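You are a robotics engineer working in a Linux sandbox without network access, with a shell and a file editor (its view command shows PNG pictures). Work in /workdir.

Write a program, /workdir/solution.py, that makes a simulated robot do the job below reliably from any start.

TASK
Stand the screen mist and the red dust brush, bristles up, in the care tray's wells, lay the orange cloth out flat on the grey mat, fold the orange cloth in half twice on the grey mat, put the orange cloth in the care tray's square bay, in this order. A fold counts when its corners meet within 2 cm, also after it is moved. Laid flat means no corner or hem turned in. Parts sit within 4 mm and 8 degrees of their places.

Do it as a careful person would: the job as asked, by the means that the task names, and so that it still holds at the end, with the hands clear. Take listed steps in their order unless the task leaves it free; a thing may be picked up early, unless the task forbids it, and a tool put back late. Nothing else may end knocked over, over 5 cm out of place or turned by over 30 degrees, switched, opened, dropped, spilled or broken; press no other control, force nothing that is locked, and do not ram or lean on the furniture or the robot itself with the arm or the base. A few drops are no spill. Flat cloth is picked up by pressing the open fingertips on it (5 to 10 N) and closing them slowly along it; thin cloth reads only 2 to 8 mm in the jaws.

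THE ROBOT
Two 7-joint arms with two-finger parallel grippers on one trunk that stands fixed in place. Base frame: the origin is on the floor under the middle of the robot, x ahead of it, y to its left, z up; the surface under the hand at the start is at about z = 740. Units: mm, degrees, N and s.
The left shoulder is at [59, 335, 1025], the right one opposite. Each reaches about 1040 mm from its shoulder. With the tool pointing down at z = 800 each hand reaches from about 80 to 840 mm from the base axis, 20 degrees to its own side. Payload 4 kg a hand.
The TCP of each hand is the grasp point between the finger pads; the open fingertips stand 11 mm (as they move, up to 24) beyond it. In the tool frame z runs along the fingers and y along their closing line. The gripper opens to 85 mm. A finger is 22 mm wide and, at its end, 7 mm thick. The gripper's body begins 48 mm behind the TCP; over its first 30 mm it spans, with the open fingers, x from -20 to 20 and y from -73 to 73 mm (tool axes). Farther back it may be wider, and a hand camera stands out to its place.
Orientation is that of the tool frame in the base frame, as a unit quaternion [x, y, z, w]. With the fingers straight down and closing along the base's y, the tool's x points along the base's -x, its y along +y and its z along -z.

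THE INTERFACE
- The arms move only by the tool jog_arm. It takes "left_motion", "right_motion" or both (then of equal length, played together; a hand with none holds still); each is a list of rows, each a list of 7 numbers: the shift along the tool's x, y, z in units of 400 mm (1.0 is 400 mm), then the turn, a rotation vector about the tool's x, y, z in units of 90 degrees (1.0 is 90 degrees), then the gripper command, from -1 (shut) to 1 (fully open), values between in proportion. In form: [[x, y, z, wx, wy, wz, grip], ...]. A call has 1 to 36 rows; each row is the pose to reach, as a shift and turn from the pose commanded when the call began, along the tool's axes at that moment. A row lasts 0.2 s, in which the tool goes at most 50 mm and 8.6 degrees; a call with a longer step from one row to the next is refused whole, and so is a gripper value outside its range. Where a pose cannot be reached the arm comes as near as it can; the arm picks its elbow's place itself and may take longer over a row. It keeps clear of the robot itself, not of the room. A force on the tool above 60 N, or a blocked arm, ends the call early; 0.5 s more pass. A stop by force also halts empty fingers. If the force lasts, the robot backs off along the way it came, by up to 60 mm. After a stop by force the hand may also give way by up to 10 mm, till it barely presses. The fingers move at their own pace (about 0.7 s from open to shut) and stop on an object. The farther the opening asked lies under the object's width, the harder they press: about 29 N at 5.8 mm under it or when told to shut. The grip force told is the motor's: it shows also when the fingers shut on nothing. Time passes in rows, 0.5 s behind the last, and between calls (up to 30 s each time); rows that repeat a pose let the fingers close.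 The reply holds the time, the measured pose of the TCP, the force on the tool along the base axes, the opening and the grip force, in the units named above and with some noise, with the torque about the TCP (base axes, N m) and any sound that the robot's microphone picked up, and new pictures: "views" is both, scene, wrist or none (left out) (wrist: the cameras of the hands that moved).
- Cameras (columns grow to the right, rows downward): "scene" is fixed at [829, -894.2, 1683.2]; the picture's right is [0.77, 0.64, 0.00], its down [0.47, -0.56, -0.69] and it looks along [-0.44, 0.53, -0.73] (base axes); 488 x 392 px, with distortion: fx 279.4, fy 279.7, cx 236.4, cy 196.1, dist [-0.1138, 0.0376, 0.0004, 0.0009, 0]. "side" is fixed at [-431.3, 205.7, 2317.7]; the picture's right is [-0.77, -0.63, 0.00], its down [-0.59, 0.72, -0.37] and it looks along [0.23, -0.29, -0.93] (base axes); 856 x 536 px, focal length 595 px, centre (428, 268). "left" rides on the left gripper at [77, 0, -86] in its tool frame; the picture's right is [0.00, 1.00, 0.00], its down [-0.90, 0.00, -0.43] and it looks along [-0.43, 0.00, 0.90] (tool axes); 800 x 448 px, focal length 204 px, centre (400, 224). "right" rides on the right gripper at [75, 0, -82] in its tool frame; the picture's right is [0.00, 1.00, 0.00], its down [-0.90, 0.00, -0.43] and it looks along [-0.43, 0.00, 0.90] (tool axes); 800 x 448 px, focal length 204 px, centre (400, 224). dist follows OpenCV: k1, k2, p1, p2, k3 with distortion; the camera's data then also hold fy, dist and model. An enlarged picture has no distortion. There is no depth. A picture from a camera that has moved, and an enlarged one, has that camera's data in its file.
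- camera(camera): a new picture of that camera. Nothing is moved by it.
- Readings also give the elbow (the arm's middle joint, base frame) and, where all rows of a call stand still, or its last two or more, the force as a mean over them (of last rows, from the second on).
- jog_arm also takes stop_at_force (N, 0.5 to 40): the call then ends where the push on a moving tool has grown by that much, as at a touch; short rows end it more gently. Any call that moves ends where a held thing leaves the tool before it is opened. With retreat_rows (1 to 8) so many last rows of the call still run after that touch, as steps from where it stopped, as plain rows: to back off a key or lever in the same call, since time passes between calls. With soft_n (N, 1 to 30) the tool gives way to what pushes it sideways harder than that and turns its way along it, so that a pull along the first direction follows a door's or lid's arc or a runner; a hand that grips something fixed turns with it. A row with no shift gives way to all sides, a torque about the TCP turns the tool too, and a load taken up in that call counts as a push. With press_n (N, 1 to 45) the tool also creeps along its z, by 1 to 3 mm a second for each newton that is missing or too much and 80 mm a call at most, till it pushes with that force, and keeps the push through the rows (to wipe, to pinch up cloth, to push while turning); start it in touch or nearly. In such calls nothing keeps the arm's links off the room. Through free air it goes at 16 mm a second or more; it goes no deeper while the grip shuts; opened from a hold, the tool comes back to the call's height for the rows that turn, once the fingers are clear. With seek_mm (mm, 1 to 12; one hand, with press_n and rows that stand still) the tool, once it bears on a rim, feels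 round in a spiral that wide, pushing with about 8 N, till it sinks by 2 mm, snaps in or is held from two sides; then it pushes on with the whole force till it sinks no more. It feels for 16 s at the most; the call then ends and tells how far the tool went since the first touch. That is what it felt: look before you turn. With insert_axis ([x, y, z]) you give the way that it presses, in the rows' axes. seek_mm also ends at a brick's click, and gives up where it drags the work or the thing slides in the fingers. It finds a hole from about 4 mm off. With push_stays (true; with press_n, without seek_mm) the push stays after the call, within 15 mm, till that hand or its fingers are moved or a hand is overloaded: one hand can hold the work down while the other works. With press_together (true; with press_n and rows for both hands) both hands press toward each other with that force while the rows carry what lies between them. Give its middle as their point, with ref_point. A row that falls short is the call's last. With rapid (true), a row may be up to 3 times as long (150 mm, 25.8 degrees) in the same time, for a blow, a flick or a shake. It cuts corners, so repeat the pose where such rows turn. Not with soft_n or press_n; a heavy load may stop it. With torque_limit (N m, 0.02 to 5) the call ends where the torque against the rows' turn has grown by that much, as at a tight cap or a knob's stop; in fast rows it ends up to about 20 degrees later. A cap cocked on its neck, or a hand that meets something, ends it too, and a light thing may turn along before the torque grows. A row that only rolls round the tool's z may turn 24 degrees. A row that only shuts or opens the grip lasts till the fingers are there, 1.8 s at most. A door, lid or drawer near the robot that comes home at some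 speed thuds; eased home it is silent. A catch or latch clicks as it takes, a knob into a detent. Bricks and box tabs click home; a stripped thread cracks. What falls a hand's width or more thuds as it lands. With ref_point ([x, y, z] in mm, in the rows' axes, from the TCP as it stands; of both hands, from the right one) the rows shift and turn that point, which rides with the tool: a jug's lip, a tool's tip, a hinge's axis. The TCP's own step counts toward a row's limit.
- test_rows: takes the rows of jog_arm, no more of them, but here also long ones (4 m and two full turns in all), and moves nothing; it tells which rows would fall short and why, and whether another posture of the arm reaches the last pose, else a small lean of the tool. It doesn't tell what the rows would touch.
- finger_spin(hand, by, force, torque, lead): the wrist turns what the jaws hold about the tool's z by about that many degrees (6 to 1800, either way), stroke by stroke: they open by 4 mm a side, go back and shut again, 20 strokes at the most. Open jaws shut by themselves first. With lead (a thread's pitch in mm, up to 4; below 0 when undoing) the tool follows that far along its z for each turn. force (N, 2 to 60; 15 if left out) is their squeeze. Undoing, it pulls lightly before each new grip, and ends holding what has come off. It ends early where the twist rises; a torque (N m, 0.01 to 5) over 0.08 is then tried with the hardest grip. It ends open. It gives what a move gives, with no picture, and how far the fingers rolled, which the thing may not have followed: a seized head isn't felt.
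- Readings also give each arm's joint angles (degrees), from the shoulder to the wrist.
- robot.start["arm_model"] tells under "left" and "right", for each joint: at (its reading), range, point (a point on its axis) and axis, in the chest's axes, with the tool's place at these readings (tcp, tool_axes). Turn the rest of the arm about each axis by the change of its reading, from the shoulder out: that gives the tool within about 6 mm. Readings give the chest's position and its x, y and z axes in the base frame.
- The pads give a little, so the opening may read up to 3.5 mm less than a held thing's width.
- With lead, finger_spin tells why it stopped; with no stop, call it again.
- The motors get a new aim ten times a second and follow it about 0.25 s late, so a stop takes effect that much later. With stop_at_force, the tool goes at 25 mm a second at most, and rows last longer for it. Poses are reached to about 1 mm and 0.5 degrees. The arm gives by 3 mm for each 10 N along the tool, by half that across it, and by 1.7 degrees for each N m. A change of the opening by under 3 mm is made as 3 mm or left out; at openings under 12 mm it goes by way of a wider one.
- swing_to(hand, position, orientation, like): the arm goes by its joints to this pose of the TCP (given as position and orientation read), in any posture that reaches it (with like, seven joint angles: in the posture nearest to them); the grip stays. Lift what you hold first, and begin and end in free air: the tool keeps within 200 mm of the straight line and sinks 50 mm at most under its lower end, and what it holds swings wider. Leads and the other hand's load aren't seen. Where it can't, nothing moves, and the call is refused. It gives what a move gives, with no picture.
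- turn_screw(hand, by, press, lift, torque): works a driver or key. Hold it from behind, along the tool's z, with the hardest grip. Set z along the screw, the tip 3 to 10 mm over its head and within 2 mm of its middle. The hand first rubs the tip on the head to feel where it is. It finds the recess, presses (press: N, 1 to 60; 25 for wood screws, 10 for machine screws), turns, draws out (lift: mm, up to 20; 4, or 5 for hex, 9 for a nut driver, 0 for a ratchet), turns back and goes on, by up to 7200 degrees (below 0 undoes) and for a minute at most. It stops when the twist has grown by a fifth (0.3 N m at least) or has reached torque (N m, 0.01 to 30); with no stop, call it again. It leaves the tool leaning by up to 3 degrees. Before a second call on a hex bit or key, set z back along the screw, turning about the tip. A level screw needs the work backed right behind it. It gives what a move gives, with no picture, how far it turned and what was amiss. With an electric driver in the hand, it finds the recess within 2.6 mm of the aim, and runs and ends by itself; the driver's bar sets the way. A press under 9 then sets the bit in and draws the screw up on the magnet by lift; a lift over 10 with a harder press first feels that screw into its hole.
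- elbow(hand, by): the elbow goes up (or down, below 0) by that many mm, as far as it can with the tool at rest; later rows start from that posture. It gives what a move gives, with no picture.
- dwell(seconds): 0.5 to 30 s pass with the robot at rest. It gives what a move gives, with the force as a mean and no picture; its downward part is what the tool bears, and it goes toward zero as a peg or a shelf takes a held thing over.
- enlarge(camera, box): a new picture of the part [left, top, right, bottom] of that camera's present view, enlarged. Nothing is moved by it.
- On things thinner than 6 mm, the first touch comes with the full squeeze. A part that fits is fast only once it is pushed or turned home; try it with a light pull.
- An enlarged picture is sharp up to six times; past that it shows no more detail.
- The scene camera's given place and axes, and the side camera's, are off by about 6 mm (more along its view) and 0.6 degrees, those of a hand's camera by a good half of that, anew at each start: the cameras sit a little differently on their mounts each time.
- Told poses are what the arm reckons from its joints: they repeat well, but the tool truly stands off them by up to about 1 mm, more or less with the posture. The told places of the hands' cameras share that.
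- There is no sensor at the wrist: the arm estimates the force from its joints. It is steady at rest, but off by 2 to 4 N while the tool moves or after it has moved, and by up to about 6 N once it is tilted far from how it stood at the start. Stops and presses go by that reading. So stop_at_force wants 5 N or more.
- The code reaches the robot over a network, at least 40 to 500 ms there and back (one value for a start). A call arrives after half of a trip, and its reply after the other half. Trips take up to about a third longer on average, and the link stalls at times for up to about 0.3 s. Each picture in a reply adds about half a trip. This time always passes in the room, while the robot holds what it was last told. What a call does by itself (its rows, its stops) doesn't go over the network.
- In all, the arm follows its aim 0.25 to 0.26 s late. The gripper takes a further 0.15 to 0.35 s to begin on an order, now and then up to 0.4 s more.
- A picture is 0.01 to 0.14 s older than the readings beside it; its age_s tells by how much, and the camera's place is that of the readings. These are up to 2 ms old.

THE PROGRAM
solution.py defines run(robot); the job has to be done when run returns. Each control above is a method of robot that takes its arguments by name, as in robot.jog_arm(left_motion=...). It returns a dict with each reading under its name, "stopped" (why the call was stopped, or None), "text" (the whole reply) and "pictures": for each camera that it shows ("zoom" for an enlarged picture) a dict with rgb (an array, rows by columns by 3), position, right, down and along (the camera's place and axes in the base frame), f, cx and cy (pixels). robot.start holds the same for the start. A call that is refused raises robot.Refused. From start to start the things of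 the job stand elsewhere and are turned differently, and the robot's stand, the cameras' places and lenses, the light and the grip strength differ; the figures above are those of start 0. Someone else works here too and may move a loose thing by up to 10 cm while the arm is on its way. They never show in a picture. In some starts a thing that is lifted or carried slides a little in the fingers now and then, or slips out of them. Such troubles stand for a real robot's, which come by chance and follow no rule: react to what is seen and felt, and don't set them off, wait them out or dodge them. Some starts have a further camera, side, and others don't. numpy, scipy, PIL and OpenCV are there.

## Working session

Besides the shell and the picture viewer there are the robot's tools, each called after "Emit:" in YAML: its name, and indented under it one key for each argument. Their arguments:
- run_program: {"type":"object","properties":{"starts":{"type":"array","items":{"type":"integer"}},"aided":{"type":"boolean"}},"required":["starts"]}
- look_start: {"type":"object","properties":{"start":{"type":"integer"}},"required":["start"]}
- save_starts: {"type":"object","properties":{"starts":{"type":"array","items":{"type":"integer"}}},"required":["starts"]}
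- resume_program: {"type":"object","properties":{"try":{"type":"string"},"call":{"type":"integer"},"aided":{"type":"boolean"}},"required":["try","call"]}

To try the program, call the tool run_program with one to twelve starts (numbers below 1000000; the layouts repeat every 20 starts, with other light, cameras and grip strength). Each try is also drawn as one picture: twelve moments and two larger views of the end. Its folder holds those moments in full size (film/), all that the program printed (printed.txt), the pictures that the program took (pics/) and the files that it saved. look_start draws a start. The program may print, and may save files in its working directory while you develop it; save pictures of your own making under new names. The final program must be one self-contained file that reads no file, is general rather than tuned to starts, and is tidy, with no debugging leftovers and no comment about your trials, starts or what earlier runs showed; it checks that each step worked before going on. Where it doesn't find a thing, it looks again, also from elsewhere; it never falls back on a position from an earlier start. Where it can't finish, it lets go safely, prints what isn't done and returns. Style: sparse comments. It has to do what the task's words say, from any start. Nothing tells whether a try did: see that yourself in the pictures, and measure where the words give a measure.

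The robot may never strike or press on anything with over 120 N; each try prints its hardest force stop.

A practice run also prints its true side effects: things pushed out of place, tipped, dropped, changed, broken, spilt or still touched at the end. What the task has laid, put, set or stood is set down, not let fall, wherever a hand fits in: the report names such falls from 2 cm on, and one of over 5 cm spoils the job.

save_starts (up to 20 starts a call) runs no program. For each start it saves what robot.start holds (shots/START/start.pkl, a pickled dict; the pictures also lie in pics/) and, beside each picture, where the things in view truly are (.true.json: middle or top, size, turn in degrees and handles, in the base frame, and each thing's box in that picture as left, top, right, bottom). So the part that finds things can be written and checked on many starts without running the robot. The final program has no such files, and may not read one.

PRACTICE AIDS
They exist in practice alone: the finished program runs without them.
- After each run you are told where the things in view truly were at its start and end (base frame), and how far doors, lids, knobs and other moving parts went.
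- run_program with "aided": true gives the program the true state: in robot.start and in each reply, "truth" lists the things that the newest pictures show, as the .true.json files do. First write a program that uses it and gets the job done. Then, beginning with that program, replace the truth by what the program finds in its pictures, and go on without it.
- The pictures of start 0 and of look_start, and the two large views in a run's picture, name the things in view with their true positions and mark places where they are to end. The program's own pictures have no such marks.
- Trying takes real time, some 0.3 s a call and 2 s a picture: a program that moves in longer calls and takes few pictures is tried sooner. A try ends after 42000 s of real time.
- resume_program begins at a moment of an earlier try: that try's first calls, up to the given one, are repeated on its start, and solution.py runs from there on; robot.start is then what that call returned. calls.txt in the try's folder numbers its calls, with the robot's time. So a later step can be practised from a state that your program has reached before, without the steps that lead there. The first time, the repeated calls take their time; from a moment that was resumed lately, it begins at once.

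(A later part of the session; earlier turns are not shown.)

```bash
cd /workdir; cat src/shape.py src/const.py src/blog.py src/exp22.py src/guard.py; cat tmp/gate.py
```

```text
def angle_from(u, v):
    """Counterclockwise, from 0 to 360."""
    return np.degrees(np.arctan2((normal(u) * v).sum(-1), (u * v).sum(-1))) % 360


def line_through(points):
    """Middle and direction of the line through the points, from first to last, and their largest miss."""
    middle = points.mean(0)
    way = np.linalg.svd(points - middle, full_matrices=False)[2][0]
    way *= np.sign(way @ (points[-1] - points[0]))
    return middle, way, float(np.abs((points - middle) @ normal(way)).max())


def crossing(p, u, q, v):
    return p + u * ((q - p) @ normal(v)) / (u @ normal(v))


class Corner:
    """A point of the outline with its two legs; doubt stays under 1 for a corner of the cloth that lies flat and free."""

    def __init__(self, sight, index):
        legs = [line_through(sight.walk(index, way, 5, 28)) for way in (1, -1)]
        self.legs = [leg[1] for leg in legs]
        self.inward = unit(self.legs[0] + self.legs[1])
        angle = float(angle_from(*self.legs))
        self.tip = crossing(*legs[0][:2], *legs[1][:2]) if 50 < angle < 130 else sight.line[index]
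        grid = np.array([(a, b) for a in range(4, 27, 2) for b in range(4, 27, 2) if a + b < 36])
        blunt = np.linalg.norm(sight.line - self.tip, axis=1).min()
        self.doubt = norm([(angle - 90) / 12, blunt / 8, max(leg[2] for leg in legs) / 4,
                           sight.roughness(self.tip + grid @ np.array(self.legs))])
        self.cost = min(self.doubt, 3)

    def near(self, places):
        return int(any(norm(self.tip - p[:2]) < 90 for p in places))

    def leg_to(self, xy):
        """Which leg points toward xy, and by how many degrees it misses."""
        off = [abs(wrap(heading(xy[:2] - self.tip) - heading(leg))) for leg in self.legs]
        return int(np.argmin(off)), min(off)


class Sight:
    """The cloth as the pictures show it: its outline on the bench and its corners."""

    @classmethod
    def of(cls, pics, chart, hidden=()):
        """None where the pictures don't show the cloth."""
        mask = largest(morph(np.all([chart.mask(pic, orange) for pic in pics], 0), cv2.MORPH_OPEN, 1))
        return cls(pics, chart, mask, hidden) if mask.sum() * chart.cell ** 2 > 2000 else None

    def __init__(self, pics, chart, mask, hidden):
        self.chart, self.mask = chart, mask
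        self.area = mask.sum() * chart.cell ** 2
        self.open = self.area / CLOTH ** 2
        self.line = chart.outline(self.mask)
        self.shades = []
        for pic in pics:
            r, g, b = channels(chart.draw(pic), 1.3)
            hue = (r - b) / (r + b + 8)
            self.shades.append((np.log(r + g + 8), hue - np.median(hue[self.mask])))
        bend = angle_from(np.roll(self.line, -20, 0) - self.line, np.roll(self.line, 20, 0) - self.line)
        peaks = np.flatnonzero((bend == ndimage.minimum_filter1d(bend, 31, mode="wrap")) & (bend < 155))
        self.corners = [corner for corner in (Corner(self, i) for i in peaks) if not corner.near(hidden)]

    def walk(self, index, way, first, last):
        return self.line[(index + way * np.arange(first, last)) % len(self.line)]

    def roughness(self, points):
        """How unevenly the cloth is shaded at the points, in the best of the pictures."""
        seen = [[self.chart.read(image, points) for image in shade] for shade in self.shades]
        return min(norm([light.std() / 0.09, hue.std() / 0.04, hue.mean() / 0.15]) for light, hue in seen)

    def covers(self, points):
        return self.chart.read(self.mask, points) > 0.5

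    def side_cost(self, p, q):
        """How unlike a side of the cloth the line from p to q is."""
        off = (self.line - p) @ normal(unit(q - p))
        return abs(norm(q - p) - 290) / 45 + min(off.max(), -off.min()) / 25 if 170 < norm(q - p) < 335 else np.inf

    def pairs(self, spent, across, flanks=False):
        """Corners that may be neighbours, the left hand's first, with a cost for each two; with flanks also one behind the other."""
        def serve(a, b):
            return (a - b) @ across > (-60 if flanks and (self.line.mean(0) - a) @ normal(a - b) > 0 else 90)

        found = [(self.side_cost(a.tip, b.tip) + (a.cost + b.cost) / 2 + (0, 0.7, 4)[a.near(spent) + b.near(spent)], a, b)
                 for a in self.corners for b in self.corners if serve(a.tip, b.tip)]
        return sorted((item for item in found if item[0] < 9), key=lambda item: item[0])

    def tip_toward(self, way):
        return self.line[np.argmax(self.line @ way)]

    def box(self, near):
        """The rectangle round the cloth, and how far the cloth falls short of its worst corner."""
        frame = Frame.around(self.line, near)
        return frame, max(map(self.short_of, frame.corners()))

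    def short_of(self, xy):
        return np.linalg.norm(self.line - xy, axis=1).min()

    def worst_corner(self, near):
        return max(Frame.around(self.line, near).corners(), key=self.short_of)


def free_hem(a, b):
    """Whether both corners lie free, a side's length apart, and face each other."""
    return (max(a.doubt, b.doubt) < 1.4 and 235 < norm(a.tip - b.tip) < 320
            and max(a.leg_to(b.tip)[1], b.leg_to(a.tip)[1]) < 27 and a.leg_to(b.tip)[0] != b.leg_to(a.tip)[0])


BENCH_Z = 740.0
MAT_HALF = vec(190, 200)
TRAY_HALF = vec(131, 100)
RIM, FLOOR, DIVIDER, BAY = 30.0, 4.0, 68.0, -31.0
BAY_HALF = vec(95, 95)
CLOTH = 298.0
SPANS = (51.0, 66.0, 80.0)
SHORT = 266.0
# The folded cloth's way into the bay: place in the bay's frame, height, yaw and pitch.
TOW = ((-108, -290, 20, 12, 0), (-75, -195, 32, -15, 0), (-52, -108, 52, -28, 4), (-28, -63, 56, -35, 8), (-3, -17, 52, -40, 12),
       (20, 22, 40, -43, 12))
PATIENCE = 1700.0


class GiveUp(Exception):
    pass


class Slipped(Exception):
    pass

def _wrap(cls,name,before=None):
    f=getattr(cls,name)
    def wrapped(self,*a,**k):
        if before: before(self,*a,**k)
        r=f(self,*a,**k); log('>>',name,r if isinstance(r,(bool,type(None))) else round(r,2) if isinstance(r,float) else '')
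        return r
    setattr(cls,name,wrapped)
def _pb(self,pinches,**k):
    for h,p in pinches.items(): log('   PINCH',h,'start',ints(p.start),'out',int(heading(p.out)),'span',p.span,'share',p.share,'tilt',ints(p.tilt))
_wrap(Hands,'pinch',_pb)
for n in('lay_flat','turn_over','open_up','lay_away','trail','smooth','stretch'): _wrap(Cloth,n)
for n in('fold_once','fold_again','stow','left_behind'): _wrap(Folder,n)
_wrap(Hands,'recover'); _wrap(Folder,'fetch'); _wrap(Cloth,'spread')
_look=Hands.look
CAP=[1e9]
def _lk(self):
    if self.now["time_s"]>CAP[0]: raise GiveUp('cap')
    s=_look(self); t=thing(self); sq,gap=s.box(self.mat.angle)
    log('OPEN %d/%d'%(100*s.open,100*t['lies_open'] if t else 0),'box',ints(self.mat.local(sq.middle)),int(sq.angle),np.round(sq.half,1).tolist(),'gap %.1f fill %.3f'%(gap,s.area/4/sq.half.prod()))
    return s
Hands.look=_lk
def corners_now(g):
    t=thing(g); return np.array(t['own_corners']) if t else np.zeros((4,3))
def spread4(g):
    c=corners_now(g); return int(max(norm(a-b) for a in c for b in c))
def pairs2(g):
    c=corners_now(g); return min(([int(norm(c[a]-c[b])),int(norm(c[d]-c[e]))] for a,b,d,e in((0,1,2,3),(0,3,1,2))),key=max)
def top(g,bay):
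    p=at(bay.middle-vec(60,0),g.z+260); g.go('left',p,g.reachable('left',p,0),85)
    g.picture('left',lift_to(Frame(bay.middle,0,(120,120)).corners(),g.z))
def WATCH(g): pass
def ticket():
    try:
        n=int(open('/workdir/tmp/counter').read()); open('/workdir/tmp/counter','w').write(str(n+1)); return n
    except Exception as e:
        log('NOCOUNTER',e); return 0
def close(g,h,p,r=45):
    g.picture(h,lift_to(Frame(p,0,(r,r)).corners(),g.z))
_see=Placer.see_tray
def _st(self):
    if self.now['time_s']>CAP[0]: raise GiveUp('cap')
    r=_see(self); log('TRAY',self.tray.middle.round(1),round(self.tray.angle,1)); return r
Placer.see_tray=_st
def tips(g,h,r=42):
    p=g.tip(h); c=Frame(p[:2],0,(r,r*0.8)).corners()
    g.picture(h,np.vstack([lift_to(c,g.z),lift_to(c,p[2]+10)]))

_folded=Folder.folded
def _fd(self,length,width):
    r=_folded(self,length,width); fr,gap=LAST[0].box(self.mat.angle)
    log('CHECK',bool(r),(2*fr.half-(length,width)).round(1),round(gap,1),'pairs',pairs2(self),'spread',spread4(self),(corners_now(self)-corners_now(self).mean(0)).round().astype(int).tolist() if length<200 else ''); return r
Folder.folded=_fd
LAST=[None]
_of=Sight.of.__func__
def _of2(cls,*a,**k):
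    LAST[0]=_of(cls,*a,**k); return LAST[0]
Sight.of=classmethod(_of2)
_inbay=Folder.in_bay
def _ib(self,bay):
    r=_inbay(self,bay)
    if LAST[0]:
        fr,gap=LAST[0].box(bay.angle)
        log('BAY',r,(2*fr.half-CLOTH/2).round(1),round(gap,1),ints(fr.middle-bay.middle),round(fr.angle),'out %.1f'%bay.outside(LAST[0].line).max(),'spread',spread4(self),ints(corners_now(self)-at(bay.middle,744)))
    return r
Folder.in_bay=_ib
def _show(cls,name,fmt):
    f=getattr(cls,name)
    def wrapped(self,*a,**k):
        r=f(self,*a,**k); log(fmt(self,r,*a,**k)); return r
    setattr(cls,name,wrapped)
_show(Placer,'locate',lambda g,r,*a:f'LOCATED {r.foot.round(1)} {r.lean:.0f} {r.match:.2f}')
_show(Placer,'lower',lambda g,r,*a:f'SHORT {r:.1f}')
_show(Placer,'seated',lambda g,r,*a:f'SEATED {r}')
_show(Cloth,'lay_flat',lambda g,r,way,span:f'WAY {way}')
_unw=Eyes.unwind
def _unw2(g,h):
    j=g.now[h+'_joint angles']; r=_unw(g,h)
    if r: log('UNWIND',h,j,g.now[h+'_joint angles'])
    return r
Eyes.unwind=_unw2

_show(Placer,'fallen_grasp',lambda g,r,*a:f'GRASP {ints(r.p)} {ints(r.tilt)} room {r.room:.1f} girth {r.girth} stands {r.stands}')
_wrap(Placer,'roll_aside')

_siw=Placer.stand_in_well
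def _siw2(self,item,others):
    WHAT[0]=item.name; r=_siw(self,item,others); log(item.name.split()[-1].upper(),'DONE'); WHAT[0]='orange cloth'; return r
Placer.stand_in_well=_siw2
_show(Job,'work',lambda g,r:'ALL DONE %d'%g.now['time_s'])
CAP[0]=1000

_run=run
def run(robot):
    try: _run(robot)
    except Exception:
        import traceback; log('CRASH',traceback.format_exc())
import sys; sys.path.insert(0,'/workdir')
from kv import *
import solution as S
for f in sorted(glob.glob('runs/0[789][014]_start*/log.txt')):
    n=0;w=''
    for l in open(f):
        m=re.match(r'#(\d+) ',l)
        if m: n=int(m[1])
        if 'gather<fold_again' in l: w='/'.join(re.findall(r' w([\d.]+)',l))
        m=re.match(r'OPEN (\d+).*box \[(-?\d+), (-?\d+)\]',l)
        if m: o,u,v=map(int,m.groups())
        m=re.match(r'CHECK (\w)\w+ \[(.*?)\] ([\d.]+).*spread (\d+)',l)
        if m and o<27 and int(m[4])<100:
            ds=[load(glob.glob(f[:-7]+f'k{k:03d}_*')[0]) for k in(n-1,n)]; pics=[S.remounted(d,d['fix']) for d in ds]; mat=S.Frame(*ds[0]['mat'])
            s=S.Sight.of(pics,S.Chart(mat.world(u,v),np.array([120.,120.]),ds[0]['z']+1)); fr,gap=s.box(mat.angle)
            g=np.mgrid[-1:1:41j,-1:1:41j].reshape(2,-1).T
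            allp=fr.world(g*(fr.half-10)); cor=fr.world(np.array([fr.half[0]-32,-fr.half[1]+32])+g*22)
            def edge(P):
                out=[]
                for light,hue in s.shades:
                    gy,gx=np.gradient(light); out.append(np.percentile(s.chart.read(np.hypot(gx,gy),P),98))
                return max(out)
            print(f[5:8],f[14:-8],m[1],'/'.join(m[2].split()),'gaps',[int(s.short_of(p)) for p in fr.corners()],'w',w,'s',m[4],'rough %.2f %.2f edge %.3f %.3f open %.3f'%(s.roughness(allp),s.roughness(cor),edge(allp),edge(cor),s.open))
```

```bash
cd /workdir; timeout 500 python3 tmp/gate.py 2>&1 | tail -60; grep -h "BAY" runs/0[789]*_start*/log.txt | tail -30
```

```text
070 84 T 4./1. gaps [4, 3, 4, 10] w 2.0/2.8 s 12 rough 0.51 0.40 edge 0.013 0.013 open 0.254
070 85 T 3.9/2. gaps [11, 7, 3, 12] w 1.9/2.9 s 9 rough 0.57 0.26 edge 0.012 0.009 open 0.246
070 87 T 3.1/0.2 gaps [5, 3, 4, 10] w 2.0/3.2 s 13 rough 0.53 0.14 edge 0.011 0.010 open 0.248
070 88 F 6./11. gaps [20, 5, 16, 19] w 1.9/1.6 s 41 rough 2.58 0.40 edge 0.056 0.013 open 0.249
070 91 F 6.2/-4.1 gaps [15, 2, 9, 24] w 1.6/2.6 s 23 rough 1.27 0.62 edge 0.068 0.051 open 0.235
071 102 T 4.3/2.3 gaps [6, 2, 6, 13] w 2.6/3.5 s 13 rough 0.61 0.29 edge 0.015 0.011 open 0.249
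071 103 F 7./10.3 gaps [7, 4, 13, 23] w 1.7/3.6 s 17 rough 1.28 0.46 edge 0.067 0.017 open 0.258
071 104 T 7.8/-0.2 gaps [6, 4, 5, 11] w 1.9/3.1 s 14 rough 0.39 0.27 edge 0.010 0.010 open 0.254
071 105 T 6./-0. gaps [6, 4, 3, 11] w 2.3/2.9 s 8 rough 0.31 0.27 edge 0.010 0.010 open 0.250
071 112 T 4.2/0.9 gaps [6, 5, 3, 8] w 2.8/3.2 s 11 rough 0.75 0.28 edge 0.015 0.010 open 0.252
071 113 T 8.1/-1.6 gaps [9, 5, 7, 10] w 2.5/2.5 s 21 rough 0.62 0.31 edge 0.015 0.019 open 0.251
071 114 T 5./1.4 gaps [5, 4, 6, 12] w 2.1/3.1 s 12 rough 1.44 0.30 edge 0.017 0.024 open 0.252
071 116 T 7./-5.7 gaps [10, 3, 6, 8] w 2.3/2.3 s 20 rough 0.92 0.43 edge 0.021 0.015 open 0.242
071 86 F 6./-2.4 gaps [11, 2, 18, 21] w 1.4/2.5 s 18 rough 1.02 0.37 edge 0.128 0.024 open 0.236
071 89 F 4.2/3.7 gaps [9, 3, 6, 25] w 0.8/2.4 s 18 rough 0.81 0.58 edge 0.028 0.043 open 0.246
084 122 T 3./0.3 gaps [7, 1, 4, 13] w 1.9/5.7 s 13 rough 0.49 0.26 edge 0.010 0.009 open 0.248
084 123 F 4.7/-1.9 gaps [6, 5, 2, 21] w 2.0/2.4 s 15 rough 1.12 0.44 edge 0.030 0.013 open 0.239
084 125 T 5./2.9 gaps [6, 4, 5, 13] w 1.9/2.5 s 15 rough 0.55 0.20 edge 0.015 0.012 open 0.255
084 137 T 3.9/1.3 gaps [4, 6, 5, 14] w 1.9/3.5 s 9 rough 0.77 0.33 edge 0.013 0.011 open 0.249
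084 139 T 6.6/1.3 gaps [10, 7, 9, 7] w 4.5/1.6 s 17 rough 0.78 0.56 edge 0.017 0.025 open 0.251
091 200 T 7.3/2.8 gaps [9, 4, 6, 14] w 1.9/2.7 s 0 rough 0.82 0.20 edge 0.016 0.012 open 0.256
091 201 T 7.9/1. gaps [10, 5, 2, 10] w 2.1/2.4 s 0 rough 0.60 0.24 edge 0.014 0.010 open 0.256
091 203 T 4.6/0.5 gaps [3, 2, 6, 11] w 2.2/2.9 s 0 rough 0.50 0.40 edge 0.014 0.015 open 0.249
091 204 F 6.5/-4.2 gaps [10, 1, 5, 27] w 1.5/2.7 s 0 rough 2.08 0.52 edge 0.149 0.034 open 0.234
091 205 T 5.4/-3. gaps [10, 3, 6, 9] w 2.5/5.9 s 0 rough 0.71 0.79 edge 0.015 0.021 open 0.245
091 208 T 6./2.9 gaps [8, 4, 8, 14] w 1.9/2.8 s 0 rough 0.75 0.41 edge 0.021 0.013 open 0.250
091 210 T 4.5/3.2 gaps [6, 2, 4, 11] w 2.0/3.2 s 0 rough 0.52 0.44 edge 0.012 0.014 open 0.253
091 212 F 13.2/2.6 gaps [10, 12, 25, 10] w 2.1/1.7 s 0 rough 1.01 0.80 edge 0.106 0.052 open 0.254
091 212 F 12./2. gaps [13, 6, 8, 20] w 2.1/2.3 s 0 rough 0.79 0.45 edge 0.048 0.024 open 0.258
091 212 F 7.6/-7.9 gaps [15, 7, 6, 11] w 1.7/2.3 s 0 rough 1.18 0.28 edge 0.020 0.015 open 0.234
091 213 F 6.5/-6.3 gaps [9, 4, 19, 19] w 1.6/3.2 s 0 rough 2.00 0.64 edge 0.147 0.052 open 0.231
091 215 T 5.2/-1. gaps [5, 3, 3, 10] w 1.9/2.3 s 0 rough 0.67 0.21 edge 0.013 0.012 open 0.249
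091 219 F 4.2/-3.3 gaps [8, 7, 16, 20] w 2.0/2.0 s 0 rough 1.94 1.60 edge 0.099 0.082 open 0.231
BAY False [ 7.4 -0.5] 11.6 [-17, 21] -10 out 7.0 spread 10 [[-90, -34, 20], [-91, -38, 20], [-93, -34, 22], [-95, -30, 26]]
BAY False [23.9 -0.4] 22.8 [-9, 14] -4 out 3.0 spread 32 [[-71, -57, 4], [-70, -55, 3], [-93, -45, 23], [-94, -44, 22]]
BAY True [-0.5  5.6] 19.9 [1, 19] 7 out -1.0 spread 15 [[-67, -50, 1], [-61, -64, 2], [-63, -63, 2], [-61, -53, 4]]
BAY False [ 9.7 -0.7] 12.4 [-16, 19] -14 out 10.6 spread 22 [[-95, -32, 22], [-93, -35, 23], [-100, -15, 30], [-99, -26, 26]]
BAY False [15.8  2.8] 19.3 [10, -8] 7 out 4.3 spread 28 [[-48, -85, 9], [-39, -87, 12], [-57, -89, 1], [-65, -83, 1]]
BAY False [0.  3.7] 17.6 [2, 19] -7 out 7.0 spread 13 [[-76, -47, 2], [-81, -46, 2], [-80, -39, 1], [-70, -39, 7]]
BAY False [26.6  1.4] 25.9 [-9, 21] -9 out 7.0 spread 53 [[-81, -34, 7], [-67, -46, 2], [-97, -9, 26], [-97, -14, 28]]
BAY True [11.   6.7] 40.9 [16, 11] 3 out 3.9 spread 25 [[-45, -54, 22], [-44, -65, 16], [-54, -65, 1], [-62, -54, 3]]
BAY False [33.2  0.6] 24.3 [0, -1] 0 out -3.7 spread 56 [[-86, -65, 1], [-52, -78, 3], [-37, -74, 6], [-92, -62, 1]]
BAY False [1.5 0.2] 18.3 [-4, 32] -15 out 12.0 spread 22 [[-92, -9, 1], [-93, -21, 5], [-86, -22, 5], [-76, -21, 12]]
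BAY True [11.4  1.4] 22.1 [-13, 17] -5 out 3.0 spread 36 [[-87, -52, 11], [-95, -42, 17], [-96, -34, 17], [-68, -56, 7]]
BAY False [ 12.6 -17.4] 44.4 [-17, -16] 14 out 11.9 spread 18 [[75, -56, 1], [72, -56, 2], [66, -62, 6], [59, -64, 5]]
BAY False [ 8.2 -8.1] 63.3 [-12, 36] -20 out 11.9 spread 23 [[76, 74, 6], [76, 74, 8], [80, 66, 16], [79, 66, 28]]
BAY False [16.3 -4.7] 18.6 [-14, 30] -23 out 21.0 spread 18 [[-95, -8, 22], [-96, -2, 38], [-97, 4, 36], [-95, -6, 24]]
BAY True [2.9 4.3] 14.7 [-13, 10] -10 out 4.0 spread 8 [[-92, -52, 15], [-96, -52, 17], [-96, -44, 17], [-94, -48, 18]]
BAY True [ 0.9 -0.4] 19.7 [16, 9] 3 out -0.1 spread 8 [[-51, -70, 2], [-57, -72, 1], [-58, -66, 1], [-54, -66, 7]]
BAY True [-1.8  4.8] 17.7 [4, -16] 12 out 6.0 spread 15 [[-50, -97, 23], [-52, -86, 20], [-52, -98, 10], [-47, -98, 22]]
BAY True [-0.1  1.6] 10.1 [10, -5] 9 out -1.7 spread 12 [[-52, -84, 9], [-47, -88, 11], [-49, -90, 1], [-54, -88, 1]]
BAY True [4.7 1.9] 11.4 [14, -12] 12 out 6.0 spread 9 [[-43, -95, 10], [-46, -95, 10], [-38, -90, 13], [-37, -95, 14]]
BAY True [0.3 0.5] 13.3 [-13, 2] -5 out -2.0 spread 9 [[-90, -66, 1], [-86, -67, 1], [-90, -64, 9], [-89, -66, 9]]
BAY True [5.8 6.3] 12.0 [5, -11] 14 out 1.1 spread 0 [[-654, -267, -744], [-654, -267, -744], [-654, -267, -744], [-654, -267, -744]]
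BAY False [-2.6  9.7] 12.0 [1, -11] 10 out 5.0 spread 0 [[-505, -317, -744], [-505, -317, -744], [-505, -317, -744], [-505, -317, -744]]
BAY True [-2.6 -1.1] 16.1 [-1, 6] 2 out -15.0 spread 0 [[-606, -215, -744], [-606, -215, -744], [-606, -215, -744], [-606, -215, -744]]
BAY True [-1.2  2.8] 11.2 [-4, -3] 4 out -13.0 spread 0 [[-606, -264, -744], [-606, -264, -744], [-606, -264, -744], [-606, -264, -744]]
BAY True [-0.8  1.4] 11.9 [-14, -2] 5 out -3.3 spread 0 [[-606, -365, -744], [-606, -365, -744], [-606, -365, -744], [-606, -365, -744]]
BAY True [-1.5  1.8] 11.5 [7, -1] 10 out -3.6 spread 0 [[-604, -416, -744], [-604, -416, -744], [-604, -416, -744], [-604, -416, -744]]
BAY True [-1.6 -0.4] 7.9 [4, -2] 9 out -8.0 spread 0 [[-706, -314, -744], [-706, -314, -744], [-706, -314, -744], [-706, -314, -744]]
```

```bash
cd /workdir; cat src/base.py | sed -n 1,201p; cat src/rig.py
```

```text
import itertools

import cv2
import numpy as np
from scipy import ndimage, optimize
from scipy.spatial.transform import Rotation

HANDS = ("left", "right")
SIDE = {"left": 1.0, "right": -1.0}
UP = np.array([0.0, 0.0, 1.0])


def vec(*a):
    return np.array(a, float)


def norm(v):
    return float(np.linalg.norm(v))


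def unit(v):
    return np.asarray(v, float) / max(norm(v), 1e-9)


def at(xy, z):
    return vec(xy[0], xy[1], z)


def heading(v):
    return float(np.degrees(np.arctan2(v[1], v[0])))


def toward(angle):
    return vec(np.cos(np.radians(angle)), np.sin(np.radians(angle)))


def wrap(angle, period=360.0):
    return (angle + period / 2) % period - period / 2


def turn_of(tilt):
    """Tool rotation for (yaw, pitch, roll); all zero is fingers down with the camera on the far side."""
    yaw, pitch, roll = (tuple(tilt) + (0.0, 0.0))[:3]
    return Rotation.from_euler("ZXY", [yaw, roll, -pitch], degrees=True) * Rotation.from_euler("x", np.pi)


def tilt_of(rotation):
    yaw, roll, pitch = (rotation * Rotation.from_euler("x", np.pi)).as_euler("ZXY", degrees=True)
    return vec(yaw, -pitch, roll)


def normal(v):
    return np.stack([-v[..., 1], v[..., 0]], -1)


def rolled(tilt, way, angle):
    """The tilt with the wrist swung toward way, about the fingertips."""
    turned = tilt_of(Rotation.from_rotvec(at(normal(way), 0) * angle, degrees=True) * turn_of(tilt))
    turned[0] = tilt[0] + wrap(turned[0] - tilt[0])
    return turned


def tip_length(opening):
    """How far the fingertips stand beyond the TCP."""
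    return np.sqrt(57 ** 2 - (opening / 2 - 6) ** 2) - 33


def to_tip(tilt, opening=0.0):
    """From the TCP to the lowest edge of the fingertips."""
    x, _, z = turn_of(tilt).as_matrix().T
    return z * tip_length(opening) - x * 11 * np.clip(x[2] * 10, -1, 1)


class Arm:
    """Kinematics of one arm, from the model that the robot gives."""

    def __init__(self, start, hand):
        model = start["arm_model"][hand]
        chest, axes = np.array(start["chest position"]), np.array(start["chest axes"])
        self.zero = np.array(model["at"])
        self.range = np.array(model["range"])
        self.points = np.array(model["point"]) @ axes + chest
        self.axes = np.array(model["axis"]) @ axes
        self.tcp = np.array(model["tcp"]) @ axes + chest
        self.tool = (np.array(model["tool_axes"]) @ axes).T
        self.shoulder = self.points[1]
        self.length = norm(self.points[3] - self.points[1]) + norm(self.points[5] - self.points[3])
        self.hand_length = norm(self.tcp - self.points[5])
        self.home = vec(0, 25, 0, 90, 0, 65, 0)

    def forward(self, joints):
        p, tool = self.tcp, self.tool
        turns = Rotation.from_rotvec(self.axes * (joints - self.zero)[:, None], degrees=True).as_matrix()
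        for point, turn in zip(self.points[::-1], turns[::-1]):
            p, tool = point + turn @ (p - point), turn @ tool
        return p, tool

    def posture(self, p, tilt):
        """Joint angles near the home posture for a pose, and the miss in mm."""
        goal = turn_of(tilt).as_matrix()

        def miss(q):
            tcp, tool = self.forward(q)
            return np.r_[tcp - p, 200 * (tool - goal).ravel(), 0.02 * (q - self.home)]

        fit = optimize.least_squares(miss, self.home, bounds=(self.range[:, 0] + 2, self.range[:, 1] - 2), max_nfev=40)
        return fit.x, norm(fit.fun[:12])

    def slack(self, p, tilt):
        """How much farther the arm could stretch at this pose."""
        return self.length - norm(p - turn_of(tilt).apply([0, 0, self.hand_length]) - self.shoulder)


class Rig:
    """Moves the hands to poses in the base frame and keeps the newest readings."""

    def __init__(self, robot):
        self.robot = robot
        self.now = dict(robot.start)
        self.arms = {h: Arm(robot.start, h) for h in HANDS}
        self.opening = {h: 0.0 if self.now[h + "_grip_force"] > 5 else min(85.0, self.width(h)) for h in HANDS}

    def call(self, name, **kw):
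        reply = getattr(self.robot, name)(**kw)
        self.now.update(reply)
        return reply

    def time_left(self):
        return PATIENCE - self.now["time_s"]

    def pos(self, h):
        return np.array(self.now[h + "_position"], float)

    def rot(self, h):
        return Rotation.from_quat(self.now[h + "_orientation"])

    def tilt(self, h):
        yaw, pitch, roll = tilt_of(self.rot(h))
        return vec(wrap(yaw + 45 * SIDE[h]) - 45 * SIDE[h], pitch, roll)

    def width(self, h):
        return self.now[h + "_grip_width"]

    def force(self, h):
        return np.array(self.now[h + "_contact_force"], float)

    def swing(self, h, p, tilt):
        joints, _ = self.arms[h].posture(p, tilt)
        try:
            self.call("swing_to", hand=h, position=p.tolist(), orientation=turn_of(tilt).as_quat().tolist(),
                      like=joints.tolist())
        except self.robot.Refused:
            return False
        return norm(self.pos(h) - p) < 20

    def plan(self, paths, step, turn):
        """Cuts paths of (position, tilt, opening) into rows that the hands play together; None keeps a value."""
        last = {h: (self.pos(h), self.tilt(h), self.opening[h]) for h in paths}
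        out = {h: [] for h in paths}
        for i in range(max(len(path) for path in paths.values())):
            goal, count = {}, 1
            for h, path in paths.items():
                p, tilt, w = (tuple(path[min(i, len(path) - 1)]) + (None, None))[:3]
                p = last[h][0] if p is None else p
                tilt = last[h][1] if tilt is None else np.r_[tilt, 0, 0][:3]
                goal[h] = (p, tilt, last[h][2] if w is None else w)
                change = np.abs(tilt - last[h][1])
                count = max(count, norm(p - last[h][0]) / step, (np.hypot(*change[:2]) + change[2]) / turn)
            shares = np.linspace(0, 1, int(np.ceil(count)) + 1)[1:]
            for h in paths:
                (p0, t0, _), (p1, t1, w) = last[h], goal[h]
                out[h] += [(p0 + (p1 - p0) * s, t0 + (t1 - t0) * s, w) for s in shares]
            last = goal
        return out

    def run(self, paths, step=48.0, turn=8.2, hold=0, **kw):
        """Plays the paths; tells whether every hand got to the end of its own."""
        plan = {h: rows + rows[-1:] * hold for h, rows in self.plan(paths, step, turn).items()}
        for i in range(0, len(next(iter(plan.values()))), 36):
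            motions = {}
            for h, rows in plan.items():
                p0, back = self.pos(h), self.rot(h).inv()
                motions[h + "_motion"] = [np.r_[back.apply(p - p0) / 400,
                                                (back * turn_of(tilt)).as_rotvec(degrees=True) / 90,
                                                np.clip(w / 42.5 - 1, -1, 1)].tolist()
                                          for p, tilt, w in rows[i:i + 36]]
            try:
                reply = self.call("jog_arm", **motions, **kw)
            except self.robot.Refused:
                return False
            arrived = not reply["stopped"]
            for h, rows in plan.items():
                p, tilt, self.opening[h] = rows[i:i + 36][-1]
                off = np.degrees((self.rot(h).inv() * turn_of(tilt)).magnitude())
                arrived &= "press_n" in kw or (norm(self.pos(h) - p) < 8 and off < 4)
            if not arrived:
                return False
        return True

    def go(self, h, p=None, tilt=None, w=None, **kw):
        return self.run({h: [(p, tilt, w)]}, **kw)


class Eyes(Rig):
    """The rig with its hand cameras, calibrated on the mat."""

    def __init__(self, robot):
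        super().__init__(robot)
        self.fixes = {h: np.zeros(6) for h in HANDS}
        self.z = BENCH_Z
        self.mat = self.tray = None

    def raw_picture(self, h):
        return self.call("camera", camera=h)["pictures"][h]

    def picture(self, h, points=None):
        """A picture of the hand's camera, enlarged to the points if there are any."""
        if points is None:
            return remounted(self.raw_picture(h), self.fixes[h])
        first = self.robot.start["pictures"][h]
        carry = self.rot(h) * Rotation.from_quat(self.robot.start[h + "_orientation"]).inv()
        camera = dict(first, **{k: carry.apply(np.array(first[k])) for k in ("right", "down", "along")})
        camera["position"] = self.pos(h) + carry.apply(first["position"] - self.robot.start[h + "_position"])
        uv, size = project(camera, points), np.array(first["rgb"].shape[1::-1])
        low = np.clip(uv.min(0), 0, size - 40)
        box = np.r_[low, np.clip(uv.max(0), low + 40, size)].astype(int).tolist()
        return remounted(self.call("enlarge", camera=h, box=box)["pictures"]["zoom"], self.fixes[h])

    def rest_pose(self, h):
        return vec(470, 260 * SIDE[h], 1070), (0, 12)

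    def lean_to_reach(self, h, p, tilt, spare=18.0):
        """The tilt, leaned away from the shoulder just enough to reach p without folding the wrist too far."""
        arm = self.arms[h]
        away = toward(heading(p - arm.shoulder))
        for extra in np.arange(0, 75, 2.0):
            turn = Rotation.from_rotvec(at((away[1], -away[0]), 0) * extra, degrees=True) * turn_of(tilt)
            fingers = turn.apply([0, 0, 1])
            wrist = p - fingers * arm.hand_length - arm.shoulder
            rise = np.degrees(np.arcsin(wrist[2] / norm(wrist)))
            bend = np.degrees(np.arccos(min(1.0, norm(wrist) / arm.length))) * 1.15
            lean = np.degrees(np.arctan2(fingers[:2] @ away, -fingers[2]))
            if arm.length - norm(wrist) > spare and rise - bend - lean < 15:
                break
        leaned = tilt_of(turn)
        leaned[0] = tilt[0] + wrap(leaned[0] - tilt[0])
        return leaned

    def reachable(self, h, p, yaw, pitch=0.0, spare=18.0):
        return self.lean_to_reach(h, p, (yaw, pitch, 0), spare)

    def level_tilt(self, h, places, yaw, height=50):
        """Both fingertips level, and the hand pitched as far as it needs to reach the places; None if it can't."""
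        for pitch in np.arange(0, 41, 2.0):
            if all(self.arms[h].slack(at(p, self.z + height) - to_tip((yaw, pitch)), (yaw, pitch)) > 9 for p in places):
                return vec(yaw, pitch, 0)
        return None

    def rise(self, hands, height=120):
        paths = {}
        for h in hands:
            p = at(self.pos(h), max(self.pos(h)[2], self.z + height))
            paths[h] = [(p, self.lean_to_reach(h, p, self.tilt(h)))]
        self.run(paths)

    def unwind(self, h):
        """Swings an arm whose wrist has flipped over back to its working posture; tells whether it had to."""
        joints = self.now[h + "_joint angles"]
        flipped = joints[5] < 0 or abs(joints[4]) > 100
        if flipped:
            self.rise([h], 250)
            self.swing(h, *self.rest_pose(h))
        return flipped

    def survey(self):
        """Brings both arms to their working posture, finds the mat and calibrates the cameras on it."""
        for h in HANDS:
            p, tilt = self.rest_pose(h)
            if not self.swing(h, p, tilt):
                self.go(h, p, self.tilt(h))
                self.swing(h, p + vec(40, 60 * SIDE[h], 40), tilt)
        views = []
        for shift in (vec(0, 0, 0), vec(130, 0, 30), vec(30, 200, 60), vec(30, -200, 60)):
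            self.run({h: [(self.rest_pose(h)[0] + shift, (0, 12), 85)] for h in HANDS})
            views += [(h, self.raw_picture(h)) for h in HANDS]
            self.mat = find_mat([pic for _, pic in views], self.z)
            if self.mat:
                break
        else:
            raise GiveUp("the grey mat was not found")
        for back, out, height, yaw, pitch in ((40, 200, 210, -70, 5), (90, 190, 190, 0, 35), (90, 150, 240, 60, 0)):
            paths = {}
            for h in HANDS:
                p = at(self.mat.world(-back, out * SIDE[h]), self.z + height)
                p[0] = max(p[0], 420 + 2 * pitch)
                paths[h] = [(p, self.reachable(h, p, yaw * SIDE[h], pitch))]
            self.run(paths, hold=1)
            views += [(h, self.raw_picture(h)) for h in HANDS]
        self.mat, self.z, self.fixes = fit_mounts(views, self.mat, self.z)
```

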